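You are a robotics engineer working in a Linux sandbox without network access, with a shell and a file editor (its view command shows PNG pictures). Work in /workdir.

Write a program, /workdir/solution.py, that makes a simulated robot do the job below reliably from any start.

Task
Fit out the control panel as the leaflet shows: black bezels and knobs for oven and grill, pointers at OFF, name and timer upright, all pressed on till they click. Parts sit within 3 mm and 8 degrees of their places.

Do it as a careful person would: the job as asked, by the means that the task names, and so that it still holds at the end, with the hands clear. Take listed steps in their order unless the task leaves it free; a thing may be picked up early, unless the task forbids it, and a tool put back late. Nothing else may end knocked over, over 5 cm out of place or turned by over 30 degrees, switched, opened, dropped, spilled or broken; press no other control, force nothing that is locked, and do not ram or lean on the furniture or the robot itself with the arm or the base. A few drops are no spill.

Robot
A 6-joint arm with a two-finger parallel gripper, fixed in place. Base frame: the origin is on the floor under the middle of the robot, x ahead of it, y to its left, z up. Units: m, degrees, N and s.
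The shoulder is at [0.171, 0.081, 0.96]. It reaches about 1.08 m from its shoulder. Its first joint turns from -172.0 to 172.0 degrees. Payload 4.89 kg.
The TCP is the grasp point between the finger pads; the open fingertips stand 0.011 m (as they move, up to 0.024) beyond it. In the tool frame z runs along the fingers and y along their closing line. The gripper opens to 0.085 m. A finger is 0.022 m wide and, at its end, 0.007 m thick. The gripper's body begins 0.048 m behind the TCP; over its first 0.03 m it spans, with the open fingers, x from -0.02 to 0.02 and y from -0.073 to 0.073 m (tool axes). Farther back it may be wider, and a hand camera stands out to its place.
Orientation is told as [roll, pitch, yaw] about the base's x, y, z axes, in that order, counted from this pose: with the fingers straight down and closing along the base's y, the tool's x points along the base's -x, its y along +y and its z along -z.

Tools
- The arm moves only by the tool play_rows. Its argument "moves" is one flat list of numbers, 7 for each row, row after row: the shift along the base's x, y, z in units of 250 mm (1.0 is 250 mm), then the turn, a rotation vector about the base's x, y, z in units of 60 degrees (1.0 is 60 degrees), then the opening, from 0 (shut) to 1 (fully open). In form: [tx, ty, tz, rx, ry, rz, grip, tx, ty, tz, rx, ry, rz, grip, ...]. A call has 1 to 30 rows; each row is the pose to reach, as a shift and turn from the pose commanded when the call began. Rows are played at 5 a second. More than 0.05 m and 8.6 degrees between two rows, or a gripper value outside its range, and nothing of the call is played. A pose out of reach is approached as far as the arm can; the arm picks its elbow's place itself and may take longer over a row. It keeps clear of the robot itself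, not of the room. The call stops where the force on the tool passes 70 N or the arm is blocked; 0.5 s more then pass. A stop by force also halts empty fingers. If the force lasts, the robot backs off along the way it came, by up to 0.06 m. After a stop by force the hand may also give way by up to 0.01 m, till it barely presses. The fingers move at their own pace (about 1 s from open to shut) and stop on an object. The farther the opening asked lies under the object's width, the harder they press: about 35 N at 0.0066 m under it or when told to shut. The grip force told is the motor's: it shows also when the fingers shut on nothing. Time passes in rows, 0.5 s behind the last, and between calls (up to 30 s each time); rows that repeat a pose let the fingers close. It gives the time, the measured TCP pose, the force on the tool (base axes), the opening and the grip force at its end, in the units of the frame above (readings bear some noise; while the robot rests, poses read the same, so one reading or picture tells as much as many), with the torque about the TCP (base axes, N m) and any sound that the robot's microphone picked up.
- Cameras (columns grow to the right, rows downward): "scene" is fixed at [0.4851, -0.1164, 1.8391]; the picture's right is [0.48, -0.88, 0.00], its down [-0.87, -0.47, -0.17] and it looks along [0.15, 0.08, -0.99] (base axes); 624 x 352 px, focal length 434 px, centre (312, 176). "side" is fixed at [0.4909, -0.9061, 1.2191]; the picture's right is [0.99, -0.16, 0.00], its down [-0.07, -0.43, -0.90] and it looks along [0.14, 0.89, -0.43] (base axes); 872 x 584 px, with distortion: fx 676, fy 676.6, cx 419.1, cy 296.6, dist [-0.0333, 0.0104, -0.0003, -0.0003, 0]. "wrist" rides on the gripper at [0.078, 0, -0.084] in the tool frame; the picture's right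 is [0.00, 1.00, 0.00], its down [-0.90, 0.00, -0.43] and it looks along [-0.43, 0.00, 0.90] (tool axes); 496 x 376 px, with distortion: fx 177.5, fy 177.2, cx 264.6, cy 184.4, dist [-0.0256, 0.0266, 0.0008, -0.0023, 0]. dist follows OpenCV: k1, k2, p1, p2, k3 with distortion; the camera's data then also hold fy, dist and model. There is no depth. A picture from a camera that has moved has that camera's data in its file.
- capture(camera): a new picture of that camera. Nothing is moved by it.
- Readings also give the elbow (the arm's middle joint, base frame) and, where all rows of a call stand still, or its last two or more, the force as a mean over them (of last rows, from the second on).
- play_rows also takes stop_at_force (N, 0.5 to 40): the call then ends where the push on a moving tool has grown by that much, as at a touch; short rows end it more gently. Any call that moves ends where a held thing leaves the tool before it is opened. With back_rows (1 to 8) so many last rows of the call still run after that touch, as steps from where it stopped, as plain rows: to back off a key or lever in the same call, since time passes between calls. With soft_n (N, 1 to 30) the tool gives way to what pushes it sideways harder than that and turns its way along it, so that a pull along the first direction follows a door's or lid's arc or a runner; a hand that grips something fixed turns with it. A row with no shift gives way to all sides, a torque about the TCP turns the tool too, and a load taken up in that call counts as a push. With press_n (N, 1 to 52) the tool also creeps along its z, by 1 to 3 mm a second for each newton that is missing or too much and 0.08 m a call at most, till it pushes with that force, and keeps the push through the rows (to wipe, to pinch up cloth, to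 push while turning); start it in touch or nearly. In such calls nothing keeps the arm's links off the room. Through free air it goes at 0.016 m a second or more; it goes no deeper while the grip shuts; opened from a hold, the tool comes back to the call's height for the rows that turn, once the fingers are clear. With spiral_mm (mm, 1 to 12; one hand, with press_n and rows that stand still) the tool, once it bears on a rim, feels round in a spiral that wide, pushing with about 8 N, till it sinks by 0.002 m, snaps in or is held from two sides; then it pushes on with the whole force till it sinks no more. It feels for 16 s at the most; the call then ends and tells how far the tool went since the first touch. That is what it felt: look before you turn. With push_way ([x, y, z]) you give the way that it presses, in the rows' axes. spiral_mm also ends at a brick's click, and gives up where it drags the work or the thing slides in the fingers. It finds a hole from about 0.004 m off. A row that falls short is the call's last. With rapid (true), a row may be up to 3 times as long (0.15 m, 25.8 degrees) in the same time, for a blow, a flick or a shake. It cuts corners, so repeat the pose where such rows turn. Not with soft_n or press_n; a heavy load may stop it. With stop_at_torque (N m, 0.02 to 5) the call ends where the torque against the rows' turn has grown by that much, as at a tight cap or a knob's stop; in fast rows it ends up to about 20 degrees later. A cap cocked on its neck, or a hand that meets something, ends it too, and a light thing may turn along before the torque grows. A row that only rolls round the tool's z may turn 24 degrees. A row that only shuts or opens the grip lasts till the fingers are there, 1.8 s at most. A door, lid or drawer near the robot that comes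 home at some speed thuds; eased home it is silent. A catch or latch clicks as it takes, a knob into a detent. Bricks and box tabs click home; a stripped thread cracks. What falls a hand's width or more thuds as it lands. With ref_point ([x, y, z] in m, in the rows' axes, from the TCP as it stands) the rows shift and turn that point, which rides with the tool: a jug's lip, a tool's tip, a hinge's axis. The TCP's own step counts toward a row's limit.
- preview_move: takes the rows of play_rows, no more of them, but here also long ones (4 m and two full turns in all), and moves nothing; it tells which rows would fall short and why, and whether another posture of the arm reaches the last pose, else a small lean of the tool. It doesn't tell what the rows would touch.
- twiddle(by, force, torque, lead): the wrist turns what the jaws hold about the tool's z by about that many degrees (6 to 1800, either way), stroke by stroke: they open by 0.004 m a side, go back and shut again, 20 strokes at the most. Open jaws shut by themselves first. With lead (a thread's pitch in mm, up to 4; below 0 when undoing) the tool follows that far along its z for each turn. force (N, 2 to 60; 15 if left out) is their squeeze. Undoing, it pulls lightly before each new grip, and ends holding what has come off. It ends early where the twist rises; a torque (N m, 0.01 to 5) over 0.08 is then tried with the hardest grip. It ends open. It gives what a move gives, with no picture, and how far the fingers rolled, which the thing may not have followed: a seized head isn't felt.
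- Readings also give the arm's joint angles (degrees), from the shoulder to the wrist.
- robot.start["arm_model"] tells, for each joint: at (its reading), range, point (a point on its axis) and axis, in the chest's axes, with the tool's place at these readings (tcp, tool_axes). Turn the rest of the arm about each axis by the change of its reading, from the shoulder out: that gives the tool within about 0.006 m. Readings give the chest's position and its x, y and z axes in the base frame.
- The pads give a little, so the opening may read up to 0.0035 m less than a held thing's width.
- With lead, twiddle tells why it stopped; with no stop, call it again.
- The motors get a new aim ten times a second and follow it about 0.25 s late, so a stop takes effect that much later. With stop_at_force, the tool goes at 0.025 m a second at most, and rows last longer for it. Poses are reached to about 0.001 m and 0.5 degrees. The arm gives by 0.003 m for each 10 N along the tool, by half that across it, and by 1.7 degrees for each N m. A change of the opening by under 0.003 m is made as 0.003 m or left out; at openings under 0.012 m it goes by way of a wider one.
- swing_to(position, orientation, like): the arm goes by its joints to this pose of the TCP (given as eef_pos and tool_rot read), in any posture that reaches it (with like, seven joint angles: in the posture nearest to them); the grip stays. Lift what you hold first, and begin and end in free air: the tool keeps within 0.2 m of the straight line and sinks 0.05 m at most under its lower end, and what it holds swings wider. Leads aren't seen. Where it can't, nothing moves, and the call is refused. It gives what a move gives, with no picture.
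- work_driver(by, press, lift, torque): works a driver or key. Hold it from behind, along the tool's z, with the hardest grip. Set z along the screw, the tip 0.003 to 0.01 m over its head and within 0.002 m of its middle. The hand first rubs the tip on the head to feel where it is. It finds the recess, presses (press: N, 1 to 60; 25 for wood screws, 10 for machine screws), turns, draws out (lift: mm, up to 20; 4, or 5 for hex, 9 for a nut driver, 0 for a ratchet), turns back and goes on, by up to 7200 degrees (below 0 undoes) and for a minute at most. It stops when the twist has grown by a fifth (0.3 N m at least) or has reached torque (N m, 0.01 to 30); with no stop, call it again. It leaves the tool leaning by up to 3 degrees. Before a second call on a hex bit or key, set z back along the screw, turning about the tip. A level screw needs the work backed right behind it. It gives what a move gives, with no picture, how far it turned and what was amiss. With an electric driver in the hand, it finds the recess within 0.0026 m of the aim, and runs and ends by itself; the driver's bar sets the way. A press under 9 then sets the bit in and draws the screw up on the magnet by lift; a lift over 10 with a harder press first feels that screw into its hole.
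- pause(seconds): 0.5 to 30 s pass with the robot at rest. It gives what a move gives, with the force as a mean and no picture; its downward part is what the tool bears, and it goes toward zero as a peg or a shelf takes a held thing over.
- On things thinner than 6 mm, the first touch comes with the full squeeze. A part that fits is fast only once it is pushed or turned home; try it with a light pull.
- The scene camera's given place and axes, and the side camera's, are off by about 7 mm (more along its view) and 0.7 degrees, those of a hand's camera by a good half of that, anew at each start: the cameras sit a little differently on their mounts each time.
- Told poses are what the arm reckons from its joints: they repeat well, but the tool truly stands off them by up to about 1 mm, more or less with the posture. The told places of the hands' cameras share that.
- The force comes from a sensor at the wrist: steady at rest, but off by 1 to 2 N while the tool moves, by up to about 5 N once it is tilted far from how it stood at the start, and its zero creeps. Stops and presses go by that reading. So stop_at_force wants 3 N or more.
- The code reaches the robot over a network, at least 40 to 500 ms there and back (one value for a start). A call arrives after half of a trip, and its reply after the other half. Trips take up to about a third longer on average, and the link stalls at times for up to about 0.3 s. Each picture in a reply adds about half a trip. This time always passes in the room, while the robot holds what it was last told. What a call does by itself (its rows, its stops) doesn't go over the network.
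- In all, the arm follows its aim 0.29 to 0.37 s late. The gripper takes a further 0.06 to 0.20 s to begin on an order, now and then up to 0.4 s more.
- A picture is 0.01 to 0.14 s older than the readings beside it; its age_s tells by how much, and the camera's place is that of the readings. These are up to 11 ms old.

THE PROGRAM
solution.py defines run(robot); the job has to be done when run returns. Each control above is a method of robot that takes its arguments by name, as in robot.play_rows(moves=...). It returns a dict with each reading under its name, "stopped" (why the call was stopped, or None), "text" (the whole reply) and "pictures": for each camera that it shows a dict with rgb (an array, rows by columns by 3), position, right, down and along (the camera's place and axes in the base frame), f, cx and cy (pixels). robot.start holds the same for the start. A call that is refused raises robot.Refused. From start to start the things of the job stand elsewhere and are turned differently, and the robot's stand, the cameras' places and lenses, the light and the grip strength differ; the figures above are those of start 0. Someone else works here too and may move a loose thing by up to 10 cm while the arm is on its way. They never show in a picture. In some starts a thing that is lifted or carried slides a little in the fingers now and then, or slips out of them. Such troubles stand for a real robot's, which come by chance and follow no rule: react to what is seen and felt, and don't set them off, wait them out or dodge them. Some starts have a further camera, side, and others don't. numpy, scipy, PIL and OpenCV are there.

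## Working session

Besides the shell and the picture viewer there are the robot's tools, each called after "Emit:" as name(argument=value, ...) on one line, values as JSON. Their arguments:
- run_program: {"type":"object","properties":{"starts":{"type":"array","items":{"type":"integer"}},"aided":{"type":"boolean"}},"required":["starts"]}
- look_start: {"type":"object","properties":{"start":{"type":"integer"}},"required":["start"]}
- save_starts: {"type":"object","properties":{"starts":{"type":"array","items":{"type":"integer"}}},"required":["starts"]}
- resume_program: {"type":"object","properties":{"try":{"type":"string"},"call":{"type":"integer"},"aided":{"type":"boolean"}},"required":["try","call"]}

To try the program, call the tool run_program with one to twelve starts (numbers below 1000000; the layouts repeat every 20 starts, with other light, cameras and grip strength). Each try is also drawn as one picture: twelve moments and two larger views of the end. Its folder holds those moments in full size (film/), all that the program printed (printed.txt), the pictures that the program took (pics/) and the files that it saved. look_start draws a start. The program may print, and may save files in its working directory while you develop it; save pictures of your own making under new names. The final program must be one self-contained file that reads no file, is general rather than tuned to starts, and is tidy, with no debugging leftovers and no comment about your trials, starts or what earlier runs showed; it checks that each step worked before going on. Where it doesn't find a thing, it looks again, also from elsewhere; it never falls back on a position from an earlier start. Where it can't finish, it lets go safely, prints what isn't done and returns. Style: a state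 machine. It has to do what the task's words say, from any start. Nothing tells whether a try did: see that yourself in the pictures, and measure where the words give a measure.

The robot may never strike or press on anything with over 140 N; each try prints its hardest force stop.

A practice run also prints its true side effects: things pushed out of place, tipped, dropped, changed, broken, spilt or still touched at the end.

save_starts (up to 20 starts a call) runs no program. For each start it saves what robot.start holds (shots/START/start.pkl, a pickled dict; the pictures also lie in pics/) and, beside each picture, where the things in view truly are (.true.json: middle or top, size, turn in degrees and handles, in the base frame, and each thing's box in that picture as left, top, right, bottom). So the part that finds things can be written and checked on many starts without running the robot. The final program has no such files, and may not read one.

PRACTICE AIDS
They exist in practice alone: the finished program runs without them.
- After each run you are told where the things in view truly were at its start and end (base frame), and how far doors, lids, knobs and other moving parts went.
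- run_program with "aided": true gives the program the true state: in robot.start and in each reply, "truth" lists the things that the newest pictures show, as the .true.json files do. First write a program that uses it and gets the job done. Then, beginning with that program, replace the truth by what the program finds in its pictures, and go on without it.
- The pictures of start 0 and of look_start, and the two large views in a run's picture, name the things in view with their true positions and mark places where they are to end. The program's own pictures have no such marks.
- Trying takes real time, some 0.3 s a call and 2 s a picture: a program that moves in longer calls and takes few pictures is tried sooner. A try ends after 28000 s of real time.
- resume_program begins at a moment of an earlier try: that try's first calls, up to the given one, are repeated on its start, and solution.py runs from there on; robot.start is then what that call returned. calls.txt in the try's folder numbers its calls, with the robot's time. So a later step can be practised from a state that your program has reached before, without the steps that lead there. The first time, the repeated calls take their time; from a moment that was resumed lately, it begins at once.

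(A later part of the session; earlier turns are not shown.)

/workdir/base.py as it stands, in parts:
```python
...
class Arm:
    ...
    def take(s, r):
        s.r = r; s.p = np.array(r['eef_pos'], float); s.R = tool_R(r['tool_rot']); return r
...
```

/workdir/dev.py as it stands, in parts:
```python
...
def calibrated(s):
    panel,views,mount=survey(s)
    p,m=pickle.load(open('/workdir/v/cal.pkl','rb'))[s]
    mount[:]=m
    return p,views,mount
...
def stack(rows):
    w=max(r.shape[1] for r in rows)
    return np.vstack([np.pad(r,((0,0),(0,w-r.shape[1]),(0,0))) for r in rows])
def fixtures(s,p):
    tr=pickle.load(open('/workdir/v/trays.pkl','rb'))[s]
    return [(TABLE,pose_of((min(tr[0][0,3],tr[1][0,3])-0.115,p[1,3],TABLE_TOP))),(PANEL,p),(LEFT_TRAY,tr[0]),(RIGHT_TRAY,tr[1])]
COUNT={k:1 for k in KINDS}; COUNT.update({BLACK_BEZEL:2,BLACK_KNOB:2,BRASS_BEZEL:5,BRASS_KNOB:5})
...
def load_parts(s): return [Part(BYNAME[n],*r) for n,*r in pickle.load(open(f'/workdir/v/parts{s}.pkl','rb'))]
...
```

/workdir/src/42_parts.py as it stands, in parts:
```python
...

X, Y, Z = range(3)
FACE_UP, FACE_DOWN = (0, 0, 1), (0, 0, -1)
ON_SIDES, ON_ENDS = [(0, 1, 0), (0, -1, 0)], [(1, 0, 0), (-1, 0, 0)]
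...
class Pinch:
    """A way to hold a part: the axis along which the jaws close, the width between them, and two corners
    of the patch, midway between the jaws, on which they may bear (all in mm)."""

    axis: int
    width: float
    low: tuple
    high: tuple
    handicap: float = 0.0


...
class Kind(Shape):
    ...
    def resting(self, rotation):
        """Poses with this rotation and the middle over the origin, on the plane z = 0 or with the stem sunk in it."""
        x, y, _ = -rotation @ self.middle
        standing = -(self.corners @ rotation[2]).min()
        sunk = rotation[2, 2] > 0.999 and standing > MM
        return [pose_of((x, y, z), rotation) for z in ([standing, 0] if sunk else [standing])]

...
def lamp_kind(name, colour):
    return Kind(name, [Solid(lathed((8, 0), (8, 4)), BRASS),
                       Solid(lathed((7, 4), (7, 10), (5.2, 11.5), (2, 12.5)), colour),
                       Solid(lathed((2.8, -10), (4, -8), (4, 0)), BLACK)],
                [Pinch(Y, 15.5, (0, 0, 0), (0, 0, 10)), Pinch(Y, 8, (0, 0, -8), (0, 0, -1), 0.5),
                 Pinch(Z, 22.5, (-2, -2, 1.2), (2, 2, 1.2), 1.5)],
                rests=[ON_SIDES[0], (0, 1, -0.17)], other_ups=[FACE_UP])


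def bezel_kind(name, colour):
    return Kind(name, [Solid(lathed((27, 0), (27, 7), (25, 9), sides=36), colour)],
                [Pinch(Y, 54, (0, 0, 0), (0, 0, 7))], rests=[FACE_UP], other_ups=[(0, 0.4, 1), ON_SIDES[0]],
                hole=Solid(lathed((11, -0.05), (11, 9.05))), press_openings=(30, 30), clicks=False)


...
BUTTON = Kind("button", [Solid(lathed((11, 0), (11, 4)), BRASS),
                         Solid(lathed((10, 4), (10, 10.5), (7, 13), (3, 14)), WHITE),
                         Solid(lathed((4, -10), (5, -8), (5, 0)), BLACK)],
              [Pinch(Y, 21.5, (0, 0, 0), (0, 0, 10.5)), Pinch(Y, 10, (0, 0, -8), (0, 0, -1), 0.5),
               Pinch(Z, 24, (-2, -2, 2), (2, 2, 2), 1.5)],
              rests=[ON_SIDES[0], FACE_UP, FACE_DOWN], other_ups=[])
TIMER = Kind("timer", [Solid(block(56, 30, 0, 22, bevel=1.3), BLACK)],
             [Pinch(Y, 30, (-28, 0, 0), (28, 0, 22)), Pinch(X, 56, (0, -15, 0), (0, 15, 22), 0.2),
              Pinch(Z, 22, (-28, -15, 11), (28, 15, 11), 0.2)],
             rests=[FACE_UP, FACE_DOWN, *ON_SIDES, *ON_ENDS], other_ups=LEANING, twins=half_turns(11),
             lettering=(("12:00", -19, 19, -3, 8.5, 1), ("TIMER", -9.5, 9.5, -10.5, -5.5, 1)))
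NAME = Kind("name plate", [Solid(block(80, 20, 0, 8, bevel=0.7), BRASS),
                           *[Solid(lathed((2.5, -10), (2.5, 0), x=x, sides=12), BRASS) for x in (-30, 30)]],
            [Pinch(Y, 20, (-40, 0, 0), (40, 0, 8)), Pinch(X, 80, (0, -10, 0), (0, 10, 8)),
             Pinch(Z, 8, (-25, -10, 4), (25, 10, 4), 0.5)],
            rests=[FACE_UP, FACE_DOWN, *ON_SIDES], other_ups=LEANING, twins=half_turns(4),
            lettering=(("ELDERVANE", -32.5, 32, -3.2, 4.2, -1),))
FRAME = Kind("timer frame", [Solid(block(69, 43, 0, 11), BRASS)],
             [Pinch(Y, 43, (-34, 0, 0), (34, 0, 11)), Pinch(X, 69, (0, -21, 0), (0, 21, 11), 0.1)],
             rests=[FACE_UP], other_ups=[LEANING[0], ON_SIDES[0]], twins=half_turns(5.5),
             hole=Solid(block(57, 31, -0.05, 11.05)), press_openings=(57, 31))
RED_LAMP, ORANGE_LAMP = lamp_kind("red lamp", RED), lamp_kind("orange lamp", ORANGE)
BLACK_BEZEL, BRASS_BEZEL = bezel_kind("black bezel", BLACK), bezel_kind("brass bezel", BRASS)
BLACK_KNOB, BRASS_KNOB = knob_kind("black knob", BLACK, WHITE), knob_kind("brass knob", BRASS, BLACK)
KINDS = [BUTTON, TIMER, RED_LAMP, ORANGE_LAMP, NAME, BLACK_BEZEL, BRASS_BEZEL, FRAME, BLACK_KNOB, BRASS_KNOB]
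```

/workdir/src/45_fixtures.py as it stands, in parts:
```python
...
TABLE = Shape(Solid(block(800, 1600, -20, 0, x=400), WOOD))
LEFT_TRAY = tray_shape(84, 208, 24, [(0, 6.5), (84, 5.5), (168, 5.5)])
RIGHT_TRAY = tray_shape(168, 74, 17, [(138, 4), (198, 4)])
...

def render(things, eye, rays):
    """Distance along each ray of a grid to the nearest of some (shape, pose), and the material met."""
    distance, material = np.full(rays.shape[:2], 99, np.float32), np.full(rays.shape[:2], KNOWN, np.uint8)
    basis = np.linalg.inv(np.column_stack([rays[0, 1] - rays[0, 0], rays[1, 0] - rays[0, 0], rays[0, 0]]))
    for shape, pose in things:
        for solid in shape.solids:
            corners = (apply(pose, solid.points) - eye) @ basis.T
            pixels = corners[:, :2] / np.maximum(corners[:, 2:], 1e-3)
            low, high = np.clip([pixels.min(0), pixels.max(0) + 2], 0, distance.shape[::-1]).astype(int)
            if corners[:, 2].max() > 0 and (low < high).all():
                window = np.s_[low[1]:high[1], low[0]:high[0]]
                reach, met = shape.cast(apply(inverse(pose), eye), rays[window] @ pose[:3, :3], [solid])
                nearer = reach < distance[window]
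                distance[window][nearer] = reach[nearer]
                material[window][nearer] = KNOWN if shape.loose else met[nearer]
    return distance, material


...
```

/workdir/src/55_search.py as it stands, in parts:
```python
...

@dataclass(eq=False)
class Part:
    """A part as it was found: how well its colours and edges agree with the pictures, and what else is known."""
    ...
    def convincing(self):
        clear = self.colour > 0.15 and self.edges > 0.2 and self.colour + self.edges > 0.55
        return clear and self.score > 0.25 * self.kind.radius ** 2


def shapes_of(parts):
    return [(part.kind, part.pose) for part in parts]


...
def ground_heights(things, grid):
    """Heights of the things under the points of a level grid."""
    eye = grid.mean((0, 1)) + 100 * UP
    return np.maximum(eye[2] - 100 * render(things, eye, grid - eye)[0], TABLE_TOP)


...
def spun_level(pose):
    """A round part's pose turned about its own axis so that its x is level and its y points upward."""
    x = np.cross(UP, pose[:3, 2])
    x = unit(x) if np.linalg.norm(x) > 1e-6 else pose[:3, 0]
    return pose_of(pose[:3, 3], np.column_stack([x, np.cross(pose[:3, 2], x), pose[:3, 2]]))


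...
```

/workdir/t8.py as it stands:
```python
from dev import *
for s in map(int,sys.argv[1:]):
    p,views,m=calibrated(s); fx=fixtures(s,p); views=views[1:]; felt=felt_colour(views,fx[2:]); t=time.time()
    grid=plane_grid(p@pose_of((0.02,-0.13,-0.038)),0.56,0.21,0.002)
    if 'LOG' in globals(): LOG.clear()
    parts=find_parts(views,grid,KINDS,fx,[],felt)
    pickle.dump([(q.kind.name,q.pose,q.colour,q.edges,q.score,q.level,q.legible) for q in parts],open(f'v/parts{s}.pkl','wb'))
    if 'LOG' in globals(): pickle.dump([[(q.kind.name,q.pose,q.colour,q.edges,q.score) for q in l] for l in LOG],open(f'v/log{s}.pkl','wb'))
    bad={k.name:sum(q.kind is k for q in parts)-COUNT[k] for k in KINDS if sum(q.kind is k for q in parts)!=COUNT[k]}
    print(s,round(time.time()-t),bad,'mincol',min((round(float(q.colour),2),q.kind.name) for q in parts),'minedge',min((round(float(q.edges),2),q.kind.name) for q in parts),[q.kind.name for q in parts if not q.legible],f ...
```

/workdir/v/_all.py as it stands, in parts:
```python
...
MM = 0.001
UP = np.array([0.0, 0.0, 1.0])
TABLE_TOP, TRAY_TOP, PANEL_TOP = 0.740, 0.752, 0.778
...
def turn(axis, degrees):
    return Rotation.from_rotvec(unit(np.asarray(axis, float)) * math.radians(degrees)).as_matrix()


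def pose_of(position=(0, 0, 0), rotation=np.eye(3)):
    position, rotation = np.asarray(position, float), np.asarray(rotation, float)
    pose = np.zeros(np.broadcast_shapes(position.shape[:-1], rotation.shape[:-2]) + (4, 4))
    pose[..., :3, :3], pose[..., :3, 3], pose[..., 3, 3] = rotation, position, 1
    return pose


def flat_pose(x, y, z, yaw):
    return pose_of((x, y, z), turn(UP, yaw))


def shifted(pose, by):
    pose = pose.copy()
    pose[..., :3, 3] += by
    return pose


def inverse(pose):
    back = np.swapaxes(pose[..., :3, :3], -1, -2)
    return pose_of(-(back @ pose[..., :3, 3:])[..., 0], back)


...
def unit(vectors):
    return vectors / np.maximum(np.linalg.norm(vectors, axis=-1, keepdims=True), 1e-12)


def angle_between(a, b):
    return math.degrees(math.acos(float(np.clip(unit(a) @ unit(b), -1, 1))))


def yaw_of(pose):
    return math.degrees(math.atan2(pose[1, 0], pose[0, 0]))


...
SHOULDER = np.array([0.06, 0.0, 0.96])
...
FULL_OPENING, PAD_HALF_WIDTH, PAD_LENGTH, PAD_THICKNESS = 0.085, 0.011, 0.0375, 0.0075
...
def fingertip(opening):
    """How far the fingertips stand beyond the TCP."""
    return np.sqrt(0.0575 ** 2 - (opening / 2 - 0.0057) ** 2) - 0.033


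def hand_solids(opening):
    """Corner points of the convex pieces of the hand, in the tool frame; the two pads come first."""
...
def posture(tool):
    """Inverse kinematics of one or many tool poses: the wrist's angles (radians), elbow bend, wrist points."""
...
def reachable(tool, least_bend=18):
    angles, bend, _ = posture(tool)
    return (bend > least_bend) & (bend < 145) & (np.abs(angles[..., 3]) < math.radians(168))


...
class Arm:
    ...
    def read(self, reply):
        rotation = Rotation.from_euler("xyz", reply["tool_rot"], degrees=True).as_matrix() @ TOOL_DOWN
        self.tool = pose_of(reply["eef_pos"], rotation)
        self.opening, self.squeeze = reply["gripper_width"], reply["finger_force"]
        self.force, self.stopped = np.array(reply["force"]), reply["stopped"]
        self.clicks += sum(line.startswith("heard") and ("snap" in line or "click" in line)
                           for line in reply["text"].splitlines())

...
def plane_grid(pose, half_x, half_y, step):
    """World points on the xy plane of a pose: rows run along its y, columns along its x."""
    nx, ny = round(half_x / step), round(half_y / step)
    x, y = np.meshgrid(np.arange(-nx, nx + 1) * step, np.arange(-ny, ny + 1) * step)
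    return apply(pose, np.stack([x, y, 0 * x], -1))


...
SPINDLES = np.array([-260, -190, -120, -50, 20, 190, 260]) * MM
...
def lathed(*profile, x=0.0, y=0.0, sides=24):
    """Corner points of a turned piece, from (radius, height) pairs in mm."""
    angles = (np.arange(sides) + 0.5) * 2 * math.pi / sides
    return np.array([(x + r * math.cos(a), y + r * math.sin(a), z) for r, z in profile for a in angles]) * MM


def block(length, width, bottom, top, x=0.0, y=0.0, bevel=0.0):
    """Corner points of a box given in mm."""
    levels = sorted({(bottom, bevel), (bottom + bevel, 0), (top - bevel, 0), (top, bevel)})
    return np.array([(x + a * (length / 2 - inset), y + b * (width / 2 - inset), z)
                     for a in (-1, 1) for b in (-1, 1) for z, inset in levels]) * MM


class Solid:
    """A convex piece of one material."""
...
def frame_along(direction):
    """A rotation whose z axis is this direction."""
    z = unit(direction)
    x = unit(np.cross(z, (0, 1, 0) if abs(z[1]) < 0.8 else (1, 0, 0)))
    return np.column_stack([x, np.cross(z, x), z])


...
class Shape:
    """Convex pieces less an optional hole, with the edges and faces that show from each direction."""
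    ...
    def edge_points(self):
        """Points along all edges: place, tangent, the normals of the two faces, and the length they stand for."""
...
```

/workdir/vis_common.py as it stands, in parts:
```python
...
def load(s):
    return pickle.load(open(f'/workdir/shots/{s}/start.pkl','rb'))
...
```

```bash
cd /workdir; python3 - <<'E'
p='/workdir/src/55_search.py'; s=open(p).read()
s=s.replace("self.edges > 0.2 and","self.edges > 0.15 + 4 * self.kind.radius and")
open(p,'w').write(s)
p='/workdir/src/42_parts.py'; s=open(p).read()
s=s.replace("X, Y, Z = range(3)\n","X, Y, Z = np.eye(3)\n")
s=s.replace('''    axis: int
    width: float
    low: tuple
    high: tuple
    handicap: float = 0.0
''','''    axis: np.ndarray
    width: float
    low: tuple
    high: tuple
    handicap: float = 0.0
    rough: bool = False  # the part may swivel in it, so it only serves to move the part into the open


def round_pinches(cap_width, cap_top, stem_width, top):
    """Pinches for a cap on a stem: across the cap, across the stem, and askew or end to end as it lies."""
    askew = [Pinch(turn(Y, angle) @ X, cap_width + 3, (0, -2, 5), (0, 2, 5), 3, True) for angle in (-50, -25, 25, 50)]
    return [Pinch(X, cap_width, (0, 0, 0), (0, 0, cap_top)), Pinch(X, stem_width, (0, 0, -8), (0, 0, -1), 0.5),
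            Pinch(Z, top + 10, (-2, -2, top / 2 - 5), (2, 2, top / 2 - 5), 2, True), *askew]
''')
s=s.replace('''                [Pinch(Y, 15.5, (0, 0, 0), (0, 0, 10)), Pinch(Y, 8, (0, 0, -8), (0, 0, -1), 0.5),
                 Pinch(Z, 22.5, (-2, -2, 1.2), (2, 2, 1.2), 1.5)],
                rests=''','''                round_pinches(15.5, 10, 8, 12.5), rests=''')
s=s.replace('''              [Pinch(Y, 21.5, (0, 0, 0), (0, 0, 10.5)), Pinch(Y, 10, (0, 0, -8), (0, 0, -1), 0.5),
               Pinch(Z, 24, (-2, -2, 2), (2, 2, 2), 1.5)],
              rests=''','''              round_pinches(21.5, 10.5, 10, 14), rests=''')
s=s.replace("Pinch(Y, 54,","Pinch(X, 54,")
open(p,'w').write(s)
p='/workdir/src/45_fixtures.py'; s=open(p).read()
s=s.replace('''

def render(''','''# The room behind the panel in which the leaflet leans.
LEAFLET = Shape(Solid(np.array([(x, y, z) for x in (-330, 330) for y, z in ((76, -38), (216, 262), (400, -38))]) * MM))


def render(''')
open(p,'w').write(s)
p='/workdir/dev.py'; s=open(p).read()
s=s.replace("(LEFT_TRAY,tr[0]),(RIGHT_TRAY,tr[1])]","(LEFT_TRAY,tr[0]),(RIGHT_TRAY,tr[1]),(LEAFLET,p)]")
open(p,'w').write(s)
p='/workdir/t8.py'; s=open(p).read()
s=s.replace("fx[2:]","fx[2:4]")
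open(p,'w').write(s)
E
cat > src/60_grasps.py <<'E'


# ---------------------------------------------------------------- room for the hand

# Behind the fingers, in the tool frame: the camera, the plug opposite it and the gripper's body.
HAND_BACK = [np.array([(x, y, z) for x, z in ((87, -80), (99, -103), (74, -113), (62, -92)) for y in (-16, 16)]) * MM,
             block(22, 30, -115, -80, x=-41), lathed((38, -80), (45, -170), sides=8)]
WRIST_BALL = 0.065 * np.array([(0, 0, -1), (0.8, 0, -0.6), (-0.8, 0, -0.6), (0, 0.8, -0.6), (0, -0.8, -0.6)])
STEEPEST_LEAN = 60


def along_edges(solids, spacing):
    """Points along the edges of convex pieces."""
    points = np.vstack([np.linspace(start, end, math.ceil(np.linalg.norm(end - start) / spacing) + 1)
                        for solid in solids for start, end, *_ in Solid(solid).edges])
    return np.unique(points.round(5), axis=0)


@cache
def hand_probes(opening, width):
    """Points on the hand: the pads' corners shut to `width`; the fingers, open and shut; everything behind them."""
    solids, pads = hand_solids(opening), along_edges(hand_solids(width)[:2], 4 * MM)
    tips, fingers = pads[pads[:, 2] > pads[:, 2].max() - MM], along_edges(solids[:4], 4 * MM)
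    corners = tips[(np.abs(tips[:, 0]) > PAD_HALF_WIDTH - MM) & (np.abs(tips[:, 1]) < width / 2 + MM)]
    return corners, np.vstack([tips, fingers[fingers[:, 2] > -0.012]]), along_edges(solids[4:] + HAND_BACK, 0.025)


class Terrain:
    """The heights of everything on the table, grown sideways by each of MARGINS."""

    MARGINS = (1, 2, 4, 7)

    def __init__(self, panel, things):
        self.grid = plane_grid(panel @ pose_of((0, -0.08, 0)), 0.66, 0.34, MM).astype(np.float32)
        self.to_cells = np.diag([1 / MM, 1 / MM, 1, 1]) @ inverse(flat_pose(*self.grid[0, 0, :2], 0, yaw_of(panel)))
        self.heights = ground_heights([thing for thing in things if thing[0] is not TABLE], self.grid)
        self.levels = [cv2.dilate(self.heights, cv2.getStructuringElement(cv2.MORPH_ELLIPSE, (2 * r + 1,) * 2)).ravel()
                       for r in self.MARGINS]

    def room(self, poses, points, levels):
        """For each level and pose: by how much the lowest of these points, riding with the pose, clears it."""
        rows, columns = self.heights.shape
        found = [np.zeros((len(levels), 0))]
        for first in range(0, len(poses), 2000):
            matrices = np.float32(self.to_cells @ poses[first:first + 2000])
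            x, y, z = np.moveaxis(matrices[:, :3, :3] @ np.float32(points.T) + matrices[:, :3, 3:], 1, 0)
            cells = np.clip(y + 0.5, 0, rows - 1).astype(np.int32) * columns + np.clip(x + 0.5, 0, columns - 1).astype(np.int32)
            found.append([(z - self.levels[level].take(cells)).min(1) for level in levels])
        return np.hstack(found)

    def free_spots(self, near, radius, count):
        """Middles of open, level patches on the trays or the table, well away from its front edge."""
        local = (self.grid - self.grid.mean((0, 1))) @ self.to_cells[:3, :3].T * MM
        on_felt = np.abs(self.heights - TRAY_TOP) < 0.5 * MM
        on_table = (self.heights < TABLE_TOP + 0.5 * MM) & (np.abs(local[..., 0]) < 0.53) & (np.abs(local[..., 1] + 0.04) < 0.15)
        room = sum(cv2.distanceTransform(np.uint8(mask), cv2.DIST_L2, 5) for mask in (on_felt, on_table)) * MM
        far = np.linalg.norm((self.grid - SHOULDER)[..., :2], axis=-1) - 0.75
        merit = np.minimum(room, radius + 0.03) + 0.015 * on_felt - 0.04 * np.linalg.norm(self.grid - near, axis=-1)
        merit = np.where(room > radius + 4 * MM, merit - 0.2 * np.maximum(far, 0), -np.inf)
        spots = []
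        while len(spots) < count and merit.max() > -np.inf:
            cell = np.unravel_index(merit.argmax(), merit.shape)
            spots.append(np.array([*self.grid[cell][:2], self.heights[cell]], float))
            merit[np.linalg.norm(self.grid - self.grid[cell], axis=-1) < 0.1] = -np.inf
        return spots


def backing(tools):
    """The steepest direction in which the open hand leaves what is between its pads."""
    closing = tools[..., :3, 1]
    return unit(UP - closing * closing[..., 2:])


def hand_costs(terrain, tools, width, openings):
    """What it costs to have the hand at each pose round a thing this wide (inf if it can't be there),
    for each of some openings."""
    costs = np.full((len(openings), len(tools)), np.inf)
    live = np.flatnonzero(-tools[:, 2, 2] > math.cos(math.radians(STEEPEST_LEAN)))
    live = live[terrain.room(tools[live], hand_probes(width, width)[0], [0])[0] > 0.5 * MM]
    live = live[reachable(tools[live], 20) & reachable(shifted(tools[live], 0.05 * UP), 14)]
    live = live[terrain.room(pose_of(posture(tools[live])[2].reshape(-1, 3)), WRIST_BALL, [3]).reshape(-1, 3).min(1) > 0.01]
    for costs_here, opening in zip(costs, openings):
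        _, fingers, back = hand_probes(opening, width)
        room = terrain.room(tools[live], fingers, range(4))
        some, room = live[room[0] > 0.5 * MM], room[:, room[0] > 0.5 * MM]
        here = tools[some]
        behind = terrain.room(here, back, [3])[0]
        slanted = np.abs(here[:, 2, 1]) > 0.1
        on_the_way = terrain.room(shifted(here[slanted], 0.02 * backing(here[slanted])), fingers, [1])[0]
        behind[slanted] = np.where(on_the_way > MM, behind[slanted], 0)
        cost = (0.5 * MM > room[1:]).T @ (0.9, 0.4, 0.1) + 0.2 * (room[0] < 1.2 * MM) + 0.5 * (behind < 0.012)
        cost += (np.arccos(np.minimum(-here[:, 2, 2], 1)) / 0.9) ** 2 + 3 * here[:, 2, 1] ** 2
        costs_here[some] = np.where(behind > 4 * MM, cost, np.inf)
    return costs


# ---------------------------------------------------------------- grasps and plans

@cache
def grasps_for(kind, pinch):
    """Tool poses in the part's frame that take it by a pinch, and how poor a hold each of them gives."""
    low, high, width = np.array(pinch.low) * MM, np.array(pinch.high) * MM, pinch.width * MM
    counts = np.minimum(np.round((high - low) / (0.5 * MM)), 24).astype(int) + 1
    patch = np.stack(np.meshgrid(*map(np.linspace, low, high, counts)), -1).reshape(-1, 3)
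    centre, reach = (low + high) / 2, max(10.5 * MM, np.linalg.norm(high - low) / 4)
    x, z = (a.reshape(-1, 1) for a in np.meshgrid(np.linspace(-reach, reach, 7), np.arange(-7, 15, 1.25) * MM))
    poses, costs = [], []
    for side in (1, -1):
        for angle in np.arange(0, 360, 15 if pinch.rough else 7.5):
            rotation = turn(pinch.axis, angle) @ frame_along(side * pinch.axis)[:, [1, 2, 0]]
            touch, skin = (patch - centre) @ rotation, (kind.edge_points[0] - centre) @ rotation
            bite = np.minimum(PAD_HALF_WIDTH - np.abs(touch[:, 0] - x), z - touch[:, 2])
            held = bite > 0.7 * MM
            count = np.maximum(held.sum(1, keepdims=True), 1)
            middle = held @ touch / count
            spread = np.sqrt(12 * np.maximum(held @ touch ** 2 / count - middle ** 2, 0).sum(1))
            lever = np.linalg.norm((middle - (kind.middle - centre) @ rotation)[:, ::2], axis=1)
            wider = np.abs(skin[:, 1]) > width / 2 + (0.02 if pinch.rough else 1.2 * MM)
            in_the_way = np.where(wider, (np.abs(skin[:, 0] - x) < 0.012) & (skin[:, 2] < z + MM),
                                  (np.abs(skin[:, 0] - x) < 0.022) & (skin[:, 2] < z - 0.036))
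            good = (spread > 2.5 * MM) & (bite.max(1) > 2.5 * MM) & ~in_the_way.any(1)
            offsets = np.column_stack([x, 0 * x, z - fingertip(width)])[good]
            poses.append(pose_of(centre + offsets @ rotation.T, rotation))
            costs.append(3 * MM / spread[good] + 4 * MM / bite.max(1)[good] + 40 * lever[good] + pinch.handicap)
    return np.concatenate(poses), np.concatenate(costs)


def variants(kind, pose):
    """The poses in which a part is as good as in this one."""
    if kind.twins:
        return np.array([pose @ twin for twin in kind.twins if twin[2, 2] > 0 and (twin[0, 0] > 0 or not kind.lettering)])
    return spun_level(pose) @ np.array([flat_pose(0, 0, 0, spin) for spin in range(0, 360, 15)])


@dataclass
class Stop:
    """Where the part is at one end of a move, and how wide the fingers open there."""

    pose: np.ndarray
    opening: float
    seated: bool = False


class Station:
    """A place where a part may be taken or left, and for each of its kind's grasps the cheapest way to be there."""

    SLACKS, SLACK_COSTS = np.array([12, 8, 5]) * MM, np.array([0, 0.15, 0.5])

    def __init__(self, terrain, kind, poses, extra_costs=0.0, seated=False):
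        self.poses, self.seated = poses, seated
        costs, choices, openings = [], [], []
        for pinch in kind.pinches:
            grasps, width = grasps_for(kind, pinch)[0], pinch.width * MM
            options = np.minimum(width + self.SLACKS, FULL_OPENING)
            steep = -poses[:, 2, :3] @ grasps[:, :3, 2].T > math.cos(math.radians(STEEPEST_LEAN))
            which, grasp = np.nonzero(steep & (not (seated and pinch.rough)))
            cost = np.full((len(options), len(poses), len(grasps)), np.inf, np.float32)
            cost[:, which, grasp] = hand_costs(terrain, poses[which] @ grasps[grasp], width, options)
            cost = (cost + self.SLACK_COSTS[:, None, None] + np.reshape(extra_costs, (-1, 1))).reshape(-1, len(grasps))
            option, choice = np.divmod(cost.argmin(0), len(poses))
            costs.append(cost.min(0)), choices.append(choice), openings.append(options[option])
        self.costs, self.choices, self.openings = map(np.concatenate, (costs, choices, openings))

    def stop(self, grasp):
        return Stop(self.poses[self.choices[grasp]], self.openings[grasp], self.seated)


@dataclass
class Plan:
    """One move of a part: to its seat, or to a rest from which it gets there."""

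    pinch: Pinch
    grasp: np.ndarray
    start: Stop
    goal: Stop
    cost: float

    @property
    def tool(self):
        return self.start.pose @ self.grasp


def rest_stations(terrain, kind, near):
    stations = []
    for spot in terrain.free_spots(near, kind.radius, 2):
        for up in unit(np.array(kind.rests[:None if kind.twins or kind is BUTTON else 1], float)):
            poses = shifted(np.array([kind.resting(turn(UP, yaw) @ frame_along(up).T)[0] for yaw in range(0, 360, 30)]), spot)
            spins = not kind.twins and abs(up[2]) == 1
            stations += [Station(terrain, kind, group) for group in ([poses] if spins else poses[:, None])]
    return stations


def plan_move(terrain, part, seat, direct=True):
    """The first move of the cheapest way to get a part to its seat, or None."""
    kind = part.kind
    pinches = [pinch for pinch in kind.pinches for _ in grasps_for(kind, pinch)[1]]
    grasps, holds = (np.concatenate(column) for column in zip(*(grasps_for(kind, pinch) for pinch in kind.pinches)))
    start = Station(terrain, kind, variants(kind, part.pose))
    seats, rises = variants(kind, seat), np.array([0, 2, 4, 5.5]) * MM
    stations = [Station(terrain, kind, np.concatenate([shifted(seats, rise * UP) for rise in rises]),
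                        np.repeat(rises / MM * 0.15, len(seats)), seated=True)]
    totals = [stations[0].costs + holds]
    if not direct or (start.costs + totals[0]).min() > GOOD_ENOUGH:
        stations += rest_stations(terrain, kind, part.middle)
        for _ in range(2):
            onward = np.min(totals, 0)
            totals[1:] = [rest.costs + holds + REGRASP_COST + (rest.costs + onward).min() for rest in stations[1:]]
    totals = np.array(totals) + start.costs
    totals[0] += 0 if direct else np.inf
    goal, grasp = np.unravel_index(totals.argmin(), totals.shape)
    if np.isinf(totals[goal, grasp]):
        return None
    return Plan(pinches[grasp], grasps[grasp], start.stop(grasp), stations[goal].stop(grasp), totals[goal, grasp])

GOOD_ENOUGH, REGRASP_COST = 5.0, 1.0

SEATS = [(BUTTON, 105, -37, 0), (TIMER, 105, 27, -12), (RED_LAMP, 260, 50, 0), (ORANGE_LAMP, 190, 50, 0), (NAME, -120, 50, 0)]
SEATS += [(BLACK_BEZEL if x > 100 else BRASS_BEZEL, x, -20, 0) for x in SPINDLES[::-1] / MM] + [(FRAME, 105, 27, 0)]
SEATS += [(BLACK_KNOB if x > 100 else BRASS_KNOB, x, -20, 9) for x in SPINDLES[::-1] / MM]
E
sed -i 's/^@dataclass$/@dataclass(eq=False)/' src/42_parts.py
cat > t17.py <<'E'
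from dev import *
def lean(t): return angle_between(t[:3,2],-UP)
for k in KINDS:
    t=time.time(); n=[len(grasps_for(k,p)[0]) for p in k.pinches]
    if len(sys.argv)==2: print(k.name,n,round(time.time()-t,1))
for s in map(int,sys.argv[1:]):
    p,_=pickle.load(open('v/cal.pkl','rb'))[s]; fx=fixtures(s,p); parts=[q for q in load_parts(s) if q.convincing]; done=[]; t0=time.time(); out=[]
    for k,u,v,z in SEATS:
        seat=p@pose_of(np.array([u,v,z])*MM)
        q=max((q for q in parts if q.kind is k),key=lambda q:q.middle[2]); parts.remove(q); txt=k.name+':'
        ter=Terrain(p,fx+shapes_of(parts)+done)
        for step in range(4):
            pl=plan_move(ter,q,seat)
            if pl is None: txt+=' NONE'; break
            g=pl.goal.pose@pl.grasp
            txt+=f" [p{k.pinches.index(pl.pinch)} c{pl.cost:.1f} t{angle_between(q.pose[:3,2],UP):.0f} l{lean(pl.tool):.0f}>{lean(g):.0f} o{(pl.start.opening*1000-pl.pinch.width):.0f}"+(f" r{(pl.goal.pose[2,3]-seat[2,3])*1000:.0f}]" if pl.goal.seated else "]")
            if pl.goal.seated: break
            q=Part(k,pl.goal.pose)
        if step or pl is None or pl.cost>3.2 or len(sys.argv)==2: out.append(txt)
        done.append((k,seat))
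    print(s,round(time.time()-t0),' | '.join(out),flush=True)
E
export OMP_NUM_THREADS=1 OPENBLAS_NUM_THREADS=1; python3 t17.py 4
```

```text
button [7384, 386, 3700, 2574, 2574, 2574, 2574] 0.8
timer [9720, 12096, 8784] 0.2
red lamp [7122, 482, 3700, 2574, 2574, 2574, 2574] 0.4
orange lamp [7122, 482, 3700, 2574, 2574, 2574, 2574] 0.5
name plate [5628, 10910, 5576] 0.2
black bezel [5482] 0.1
brass bezel [5482] 0.1
timer frame [7540, 11240] 0.1
black knob [2322, 6382] 0.1
brass knob [2322, 6382] 0.2
4 20 button: [p0 c0.8 t0 l0>0 o12 r0] | timer: [p0 c0.7 t0 l0>0 o12 r0] | red lamp: [p0 c4.7 t90 l53>38 o12 r4] | orange lamp: [p0 c0.8 t0 l0>0 o12 r0] | name plate: [p0 c0.7 t0 l0>0 o12 r0] | black bezel: [p0 c0.8 t0 l0>0 o12 r0] | black bezel: [p0 c0.8 t0 l0>0 o12 r0] | brass bezel: [p0 c0.8 t0 l0>0 o12 r0] | brass bezel: [p0 c0.8 t0 l0>0 o12 r0] | brass bezel: [p0 c0.8 t0 l0>0 o12 r0] | brass bezel: [p0 c1.0 t25 l18>8 o12 r0] | brass bezel: [p0 c1.0 t24 l17>8 o12 r0] | timer frame: [p0 c0.6 t0 l0>0 o12 r0] | black knob: [p0 c0.9 t0 l0>0 o12 r0] | black knob: [p0 c0.9 t0 l0>0 o12 r0] | brass knob: [p0 c0.9 t0 l0>0 o12 r0] | brass knob: [p0 c0.9 t0 l0>0 o12 r0] | brass knob: [p0 c0.9 t0 l0>0 o12 r0] | brass knob: [p0 c0.9 t0 l0>0 o12 r0] | brass knob: [p0 c0.9 t0 l0>0 o12 r0]
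```

```bash
cd /workdir; export OMP_NUM_THREADS=1 OPENBLAS_NUM_THREADS=1; (python3 t17.py 0 1 2 3 4 5 6 7 8 9 > v/o1.txt 2>&1 & python3 t17.py 10 11 12 13 14 15 16 17 18 19 > v/o2.txt 2>&1; wait); cat v/o1.txt v/o2.txt
```

```text
0 34 button: [p0 c7.4 t180 l30>60 o12] [p0 c3.1 t90 l30>60 o12 r0] | timer: [p1 c4.7 t90 l30>60 o12] [p0 c0.7 t0 l0>0 o12 r0] | red lamp: [p1 c7.5 t90 l7>8 o8] [p0 c3.5 t90 l52>38 o12 r0]
1 28 button: [p0 c10.4 t180 l0>0 o5] [p0 c6.9 t180 l30>60 o12] [p0 c2.9 t90 l45>45 o12 r0] | red lamp: [p0 c3.8 t90 l38>52 o12 r2] | brass knob: [p0 c2.7 t0 l0>0 o12] [p0 c0.9 t0 l0>0 o12 r0]
2 22 orange lamp: [p3 c10.6 t90 l0>0 o12] [p0 c3.8 t90 l38>52 o12 r4] | brass knob: [p0 c2.7 t0 l0>0 o12] [p0 c0.9 t0 l0>0 o12 r0]
3 24 red lamp: [p0 c6.7 t90 l52>45 o5 r5]
4 23 red lamp: [p0 c4.7 t90 l53>38 o12 r4]
5 20 red lamp: [p0 c6.6 t90 l33>60 o12 r4] | name plate: [p1 c2.5 t0 l8>8 o5] [p1 c0.8 t0 l8>8 o5 r0] | black knob: [p0 c3.1 t30 l7>23 o12] [p0 c0.9 t0 l7>7 o12 r0]
6 23 button: [p0 c5.4 t90 l7>8 o12] [p0 c2.9 t90 l45>45 o12 r0] | red lamp: [p1 c7.7 t90 l8>8 o8] [p0 c3.5 t90 l52>38 o12 r0]
7 18 red lamp: [p0 c4.2 t90 l52>38 o12 r4]
8 15 red lamp: [p0 c3.6 t90 l45>45 o12 r4] | name plate: [p1 c6.7 t48 l16>60 o5] [p0 c3.1 t0 l22>23 o12] [p1 c1.0 t0 l15>15 o5 r0]
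9 26 button: [p0 c11.6 t180 l15>15 o12] [p0 c6.9 t180 l30>60 o12] [p0 c2.9 t90 l45>45 o12 r0] | orange lamp: [p5 c9.9 t90 l15>15 o12] [p0 c3.5 t90 l52>38 o12 r0]
10 21 red lamp: [p0 c3.7 t90 l30>60 o12 r2]
11 21 red lamp: [p0 c3.7 t90 l30>60 o12 r2] | orange lamp: [p0 c5.6 t90 l33>60 o5 r4]
12 22 orange lamp: [p0 c3.7 t90 l38>52 o12 r5] | name plate: [p1 c9.5 t180 l45>45 o5] [p1 c4.3 t90 l0>0 o5] [p1 c2.6 t90 l45>45 o5 r0] | black knob: NONE
13 18 
14 23 button: [p0 c7.2 t180 l30>60 o12] [p0 c3.1 t90 l30>60 o12 r0]
15 21 
16 14 orange lamp: [p0 c4.4 t90 l40>52 o5 r2] | name plate: [p1 c3.5 t12 l51>45 o5 r0]
17 23 red lamp: [p0 c4.5 t90 l45>45 o12 r5] | orange lamp: [p0 c9.2 t90 l17>7 o5] [p0 c3.6 t90 l45>45 o12 r4]
18 19 orange lamp: [p0 c3.8 t90 l38>52 o12 r4] | name plate: [p0 c3.3 t45 l41>15 o12 r0]
19 21 red lamp: [p0 c5.0 t90 l47>45 o8 r5]
```

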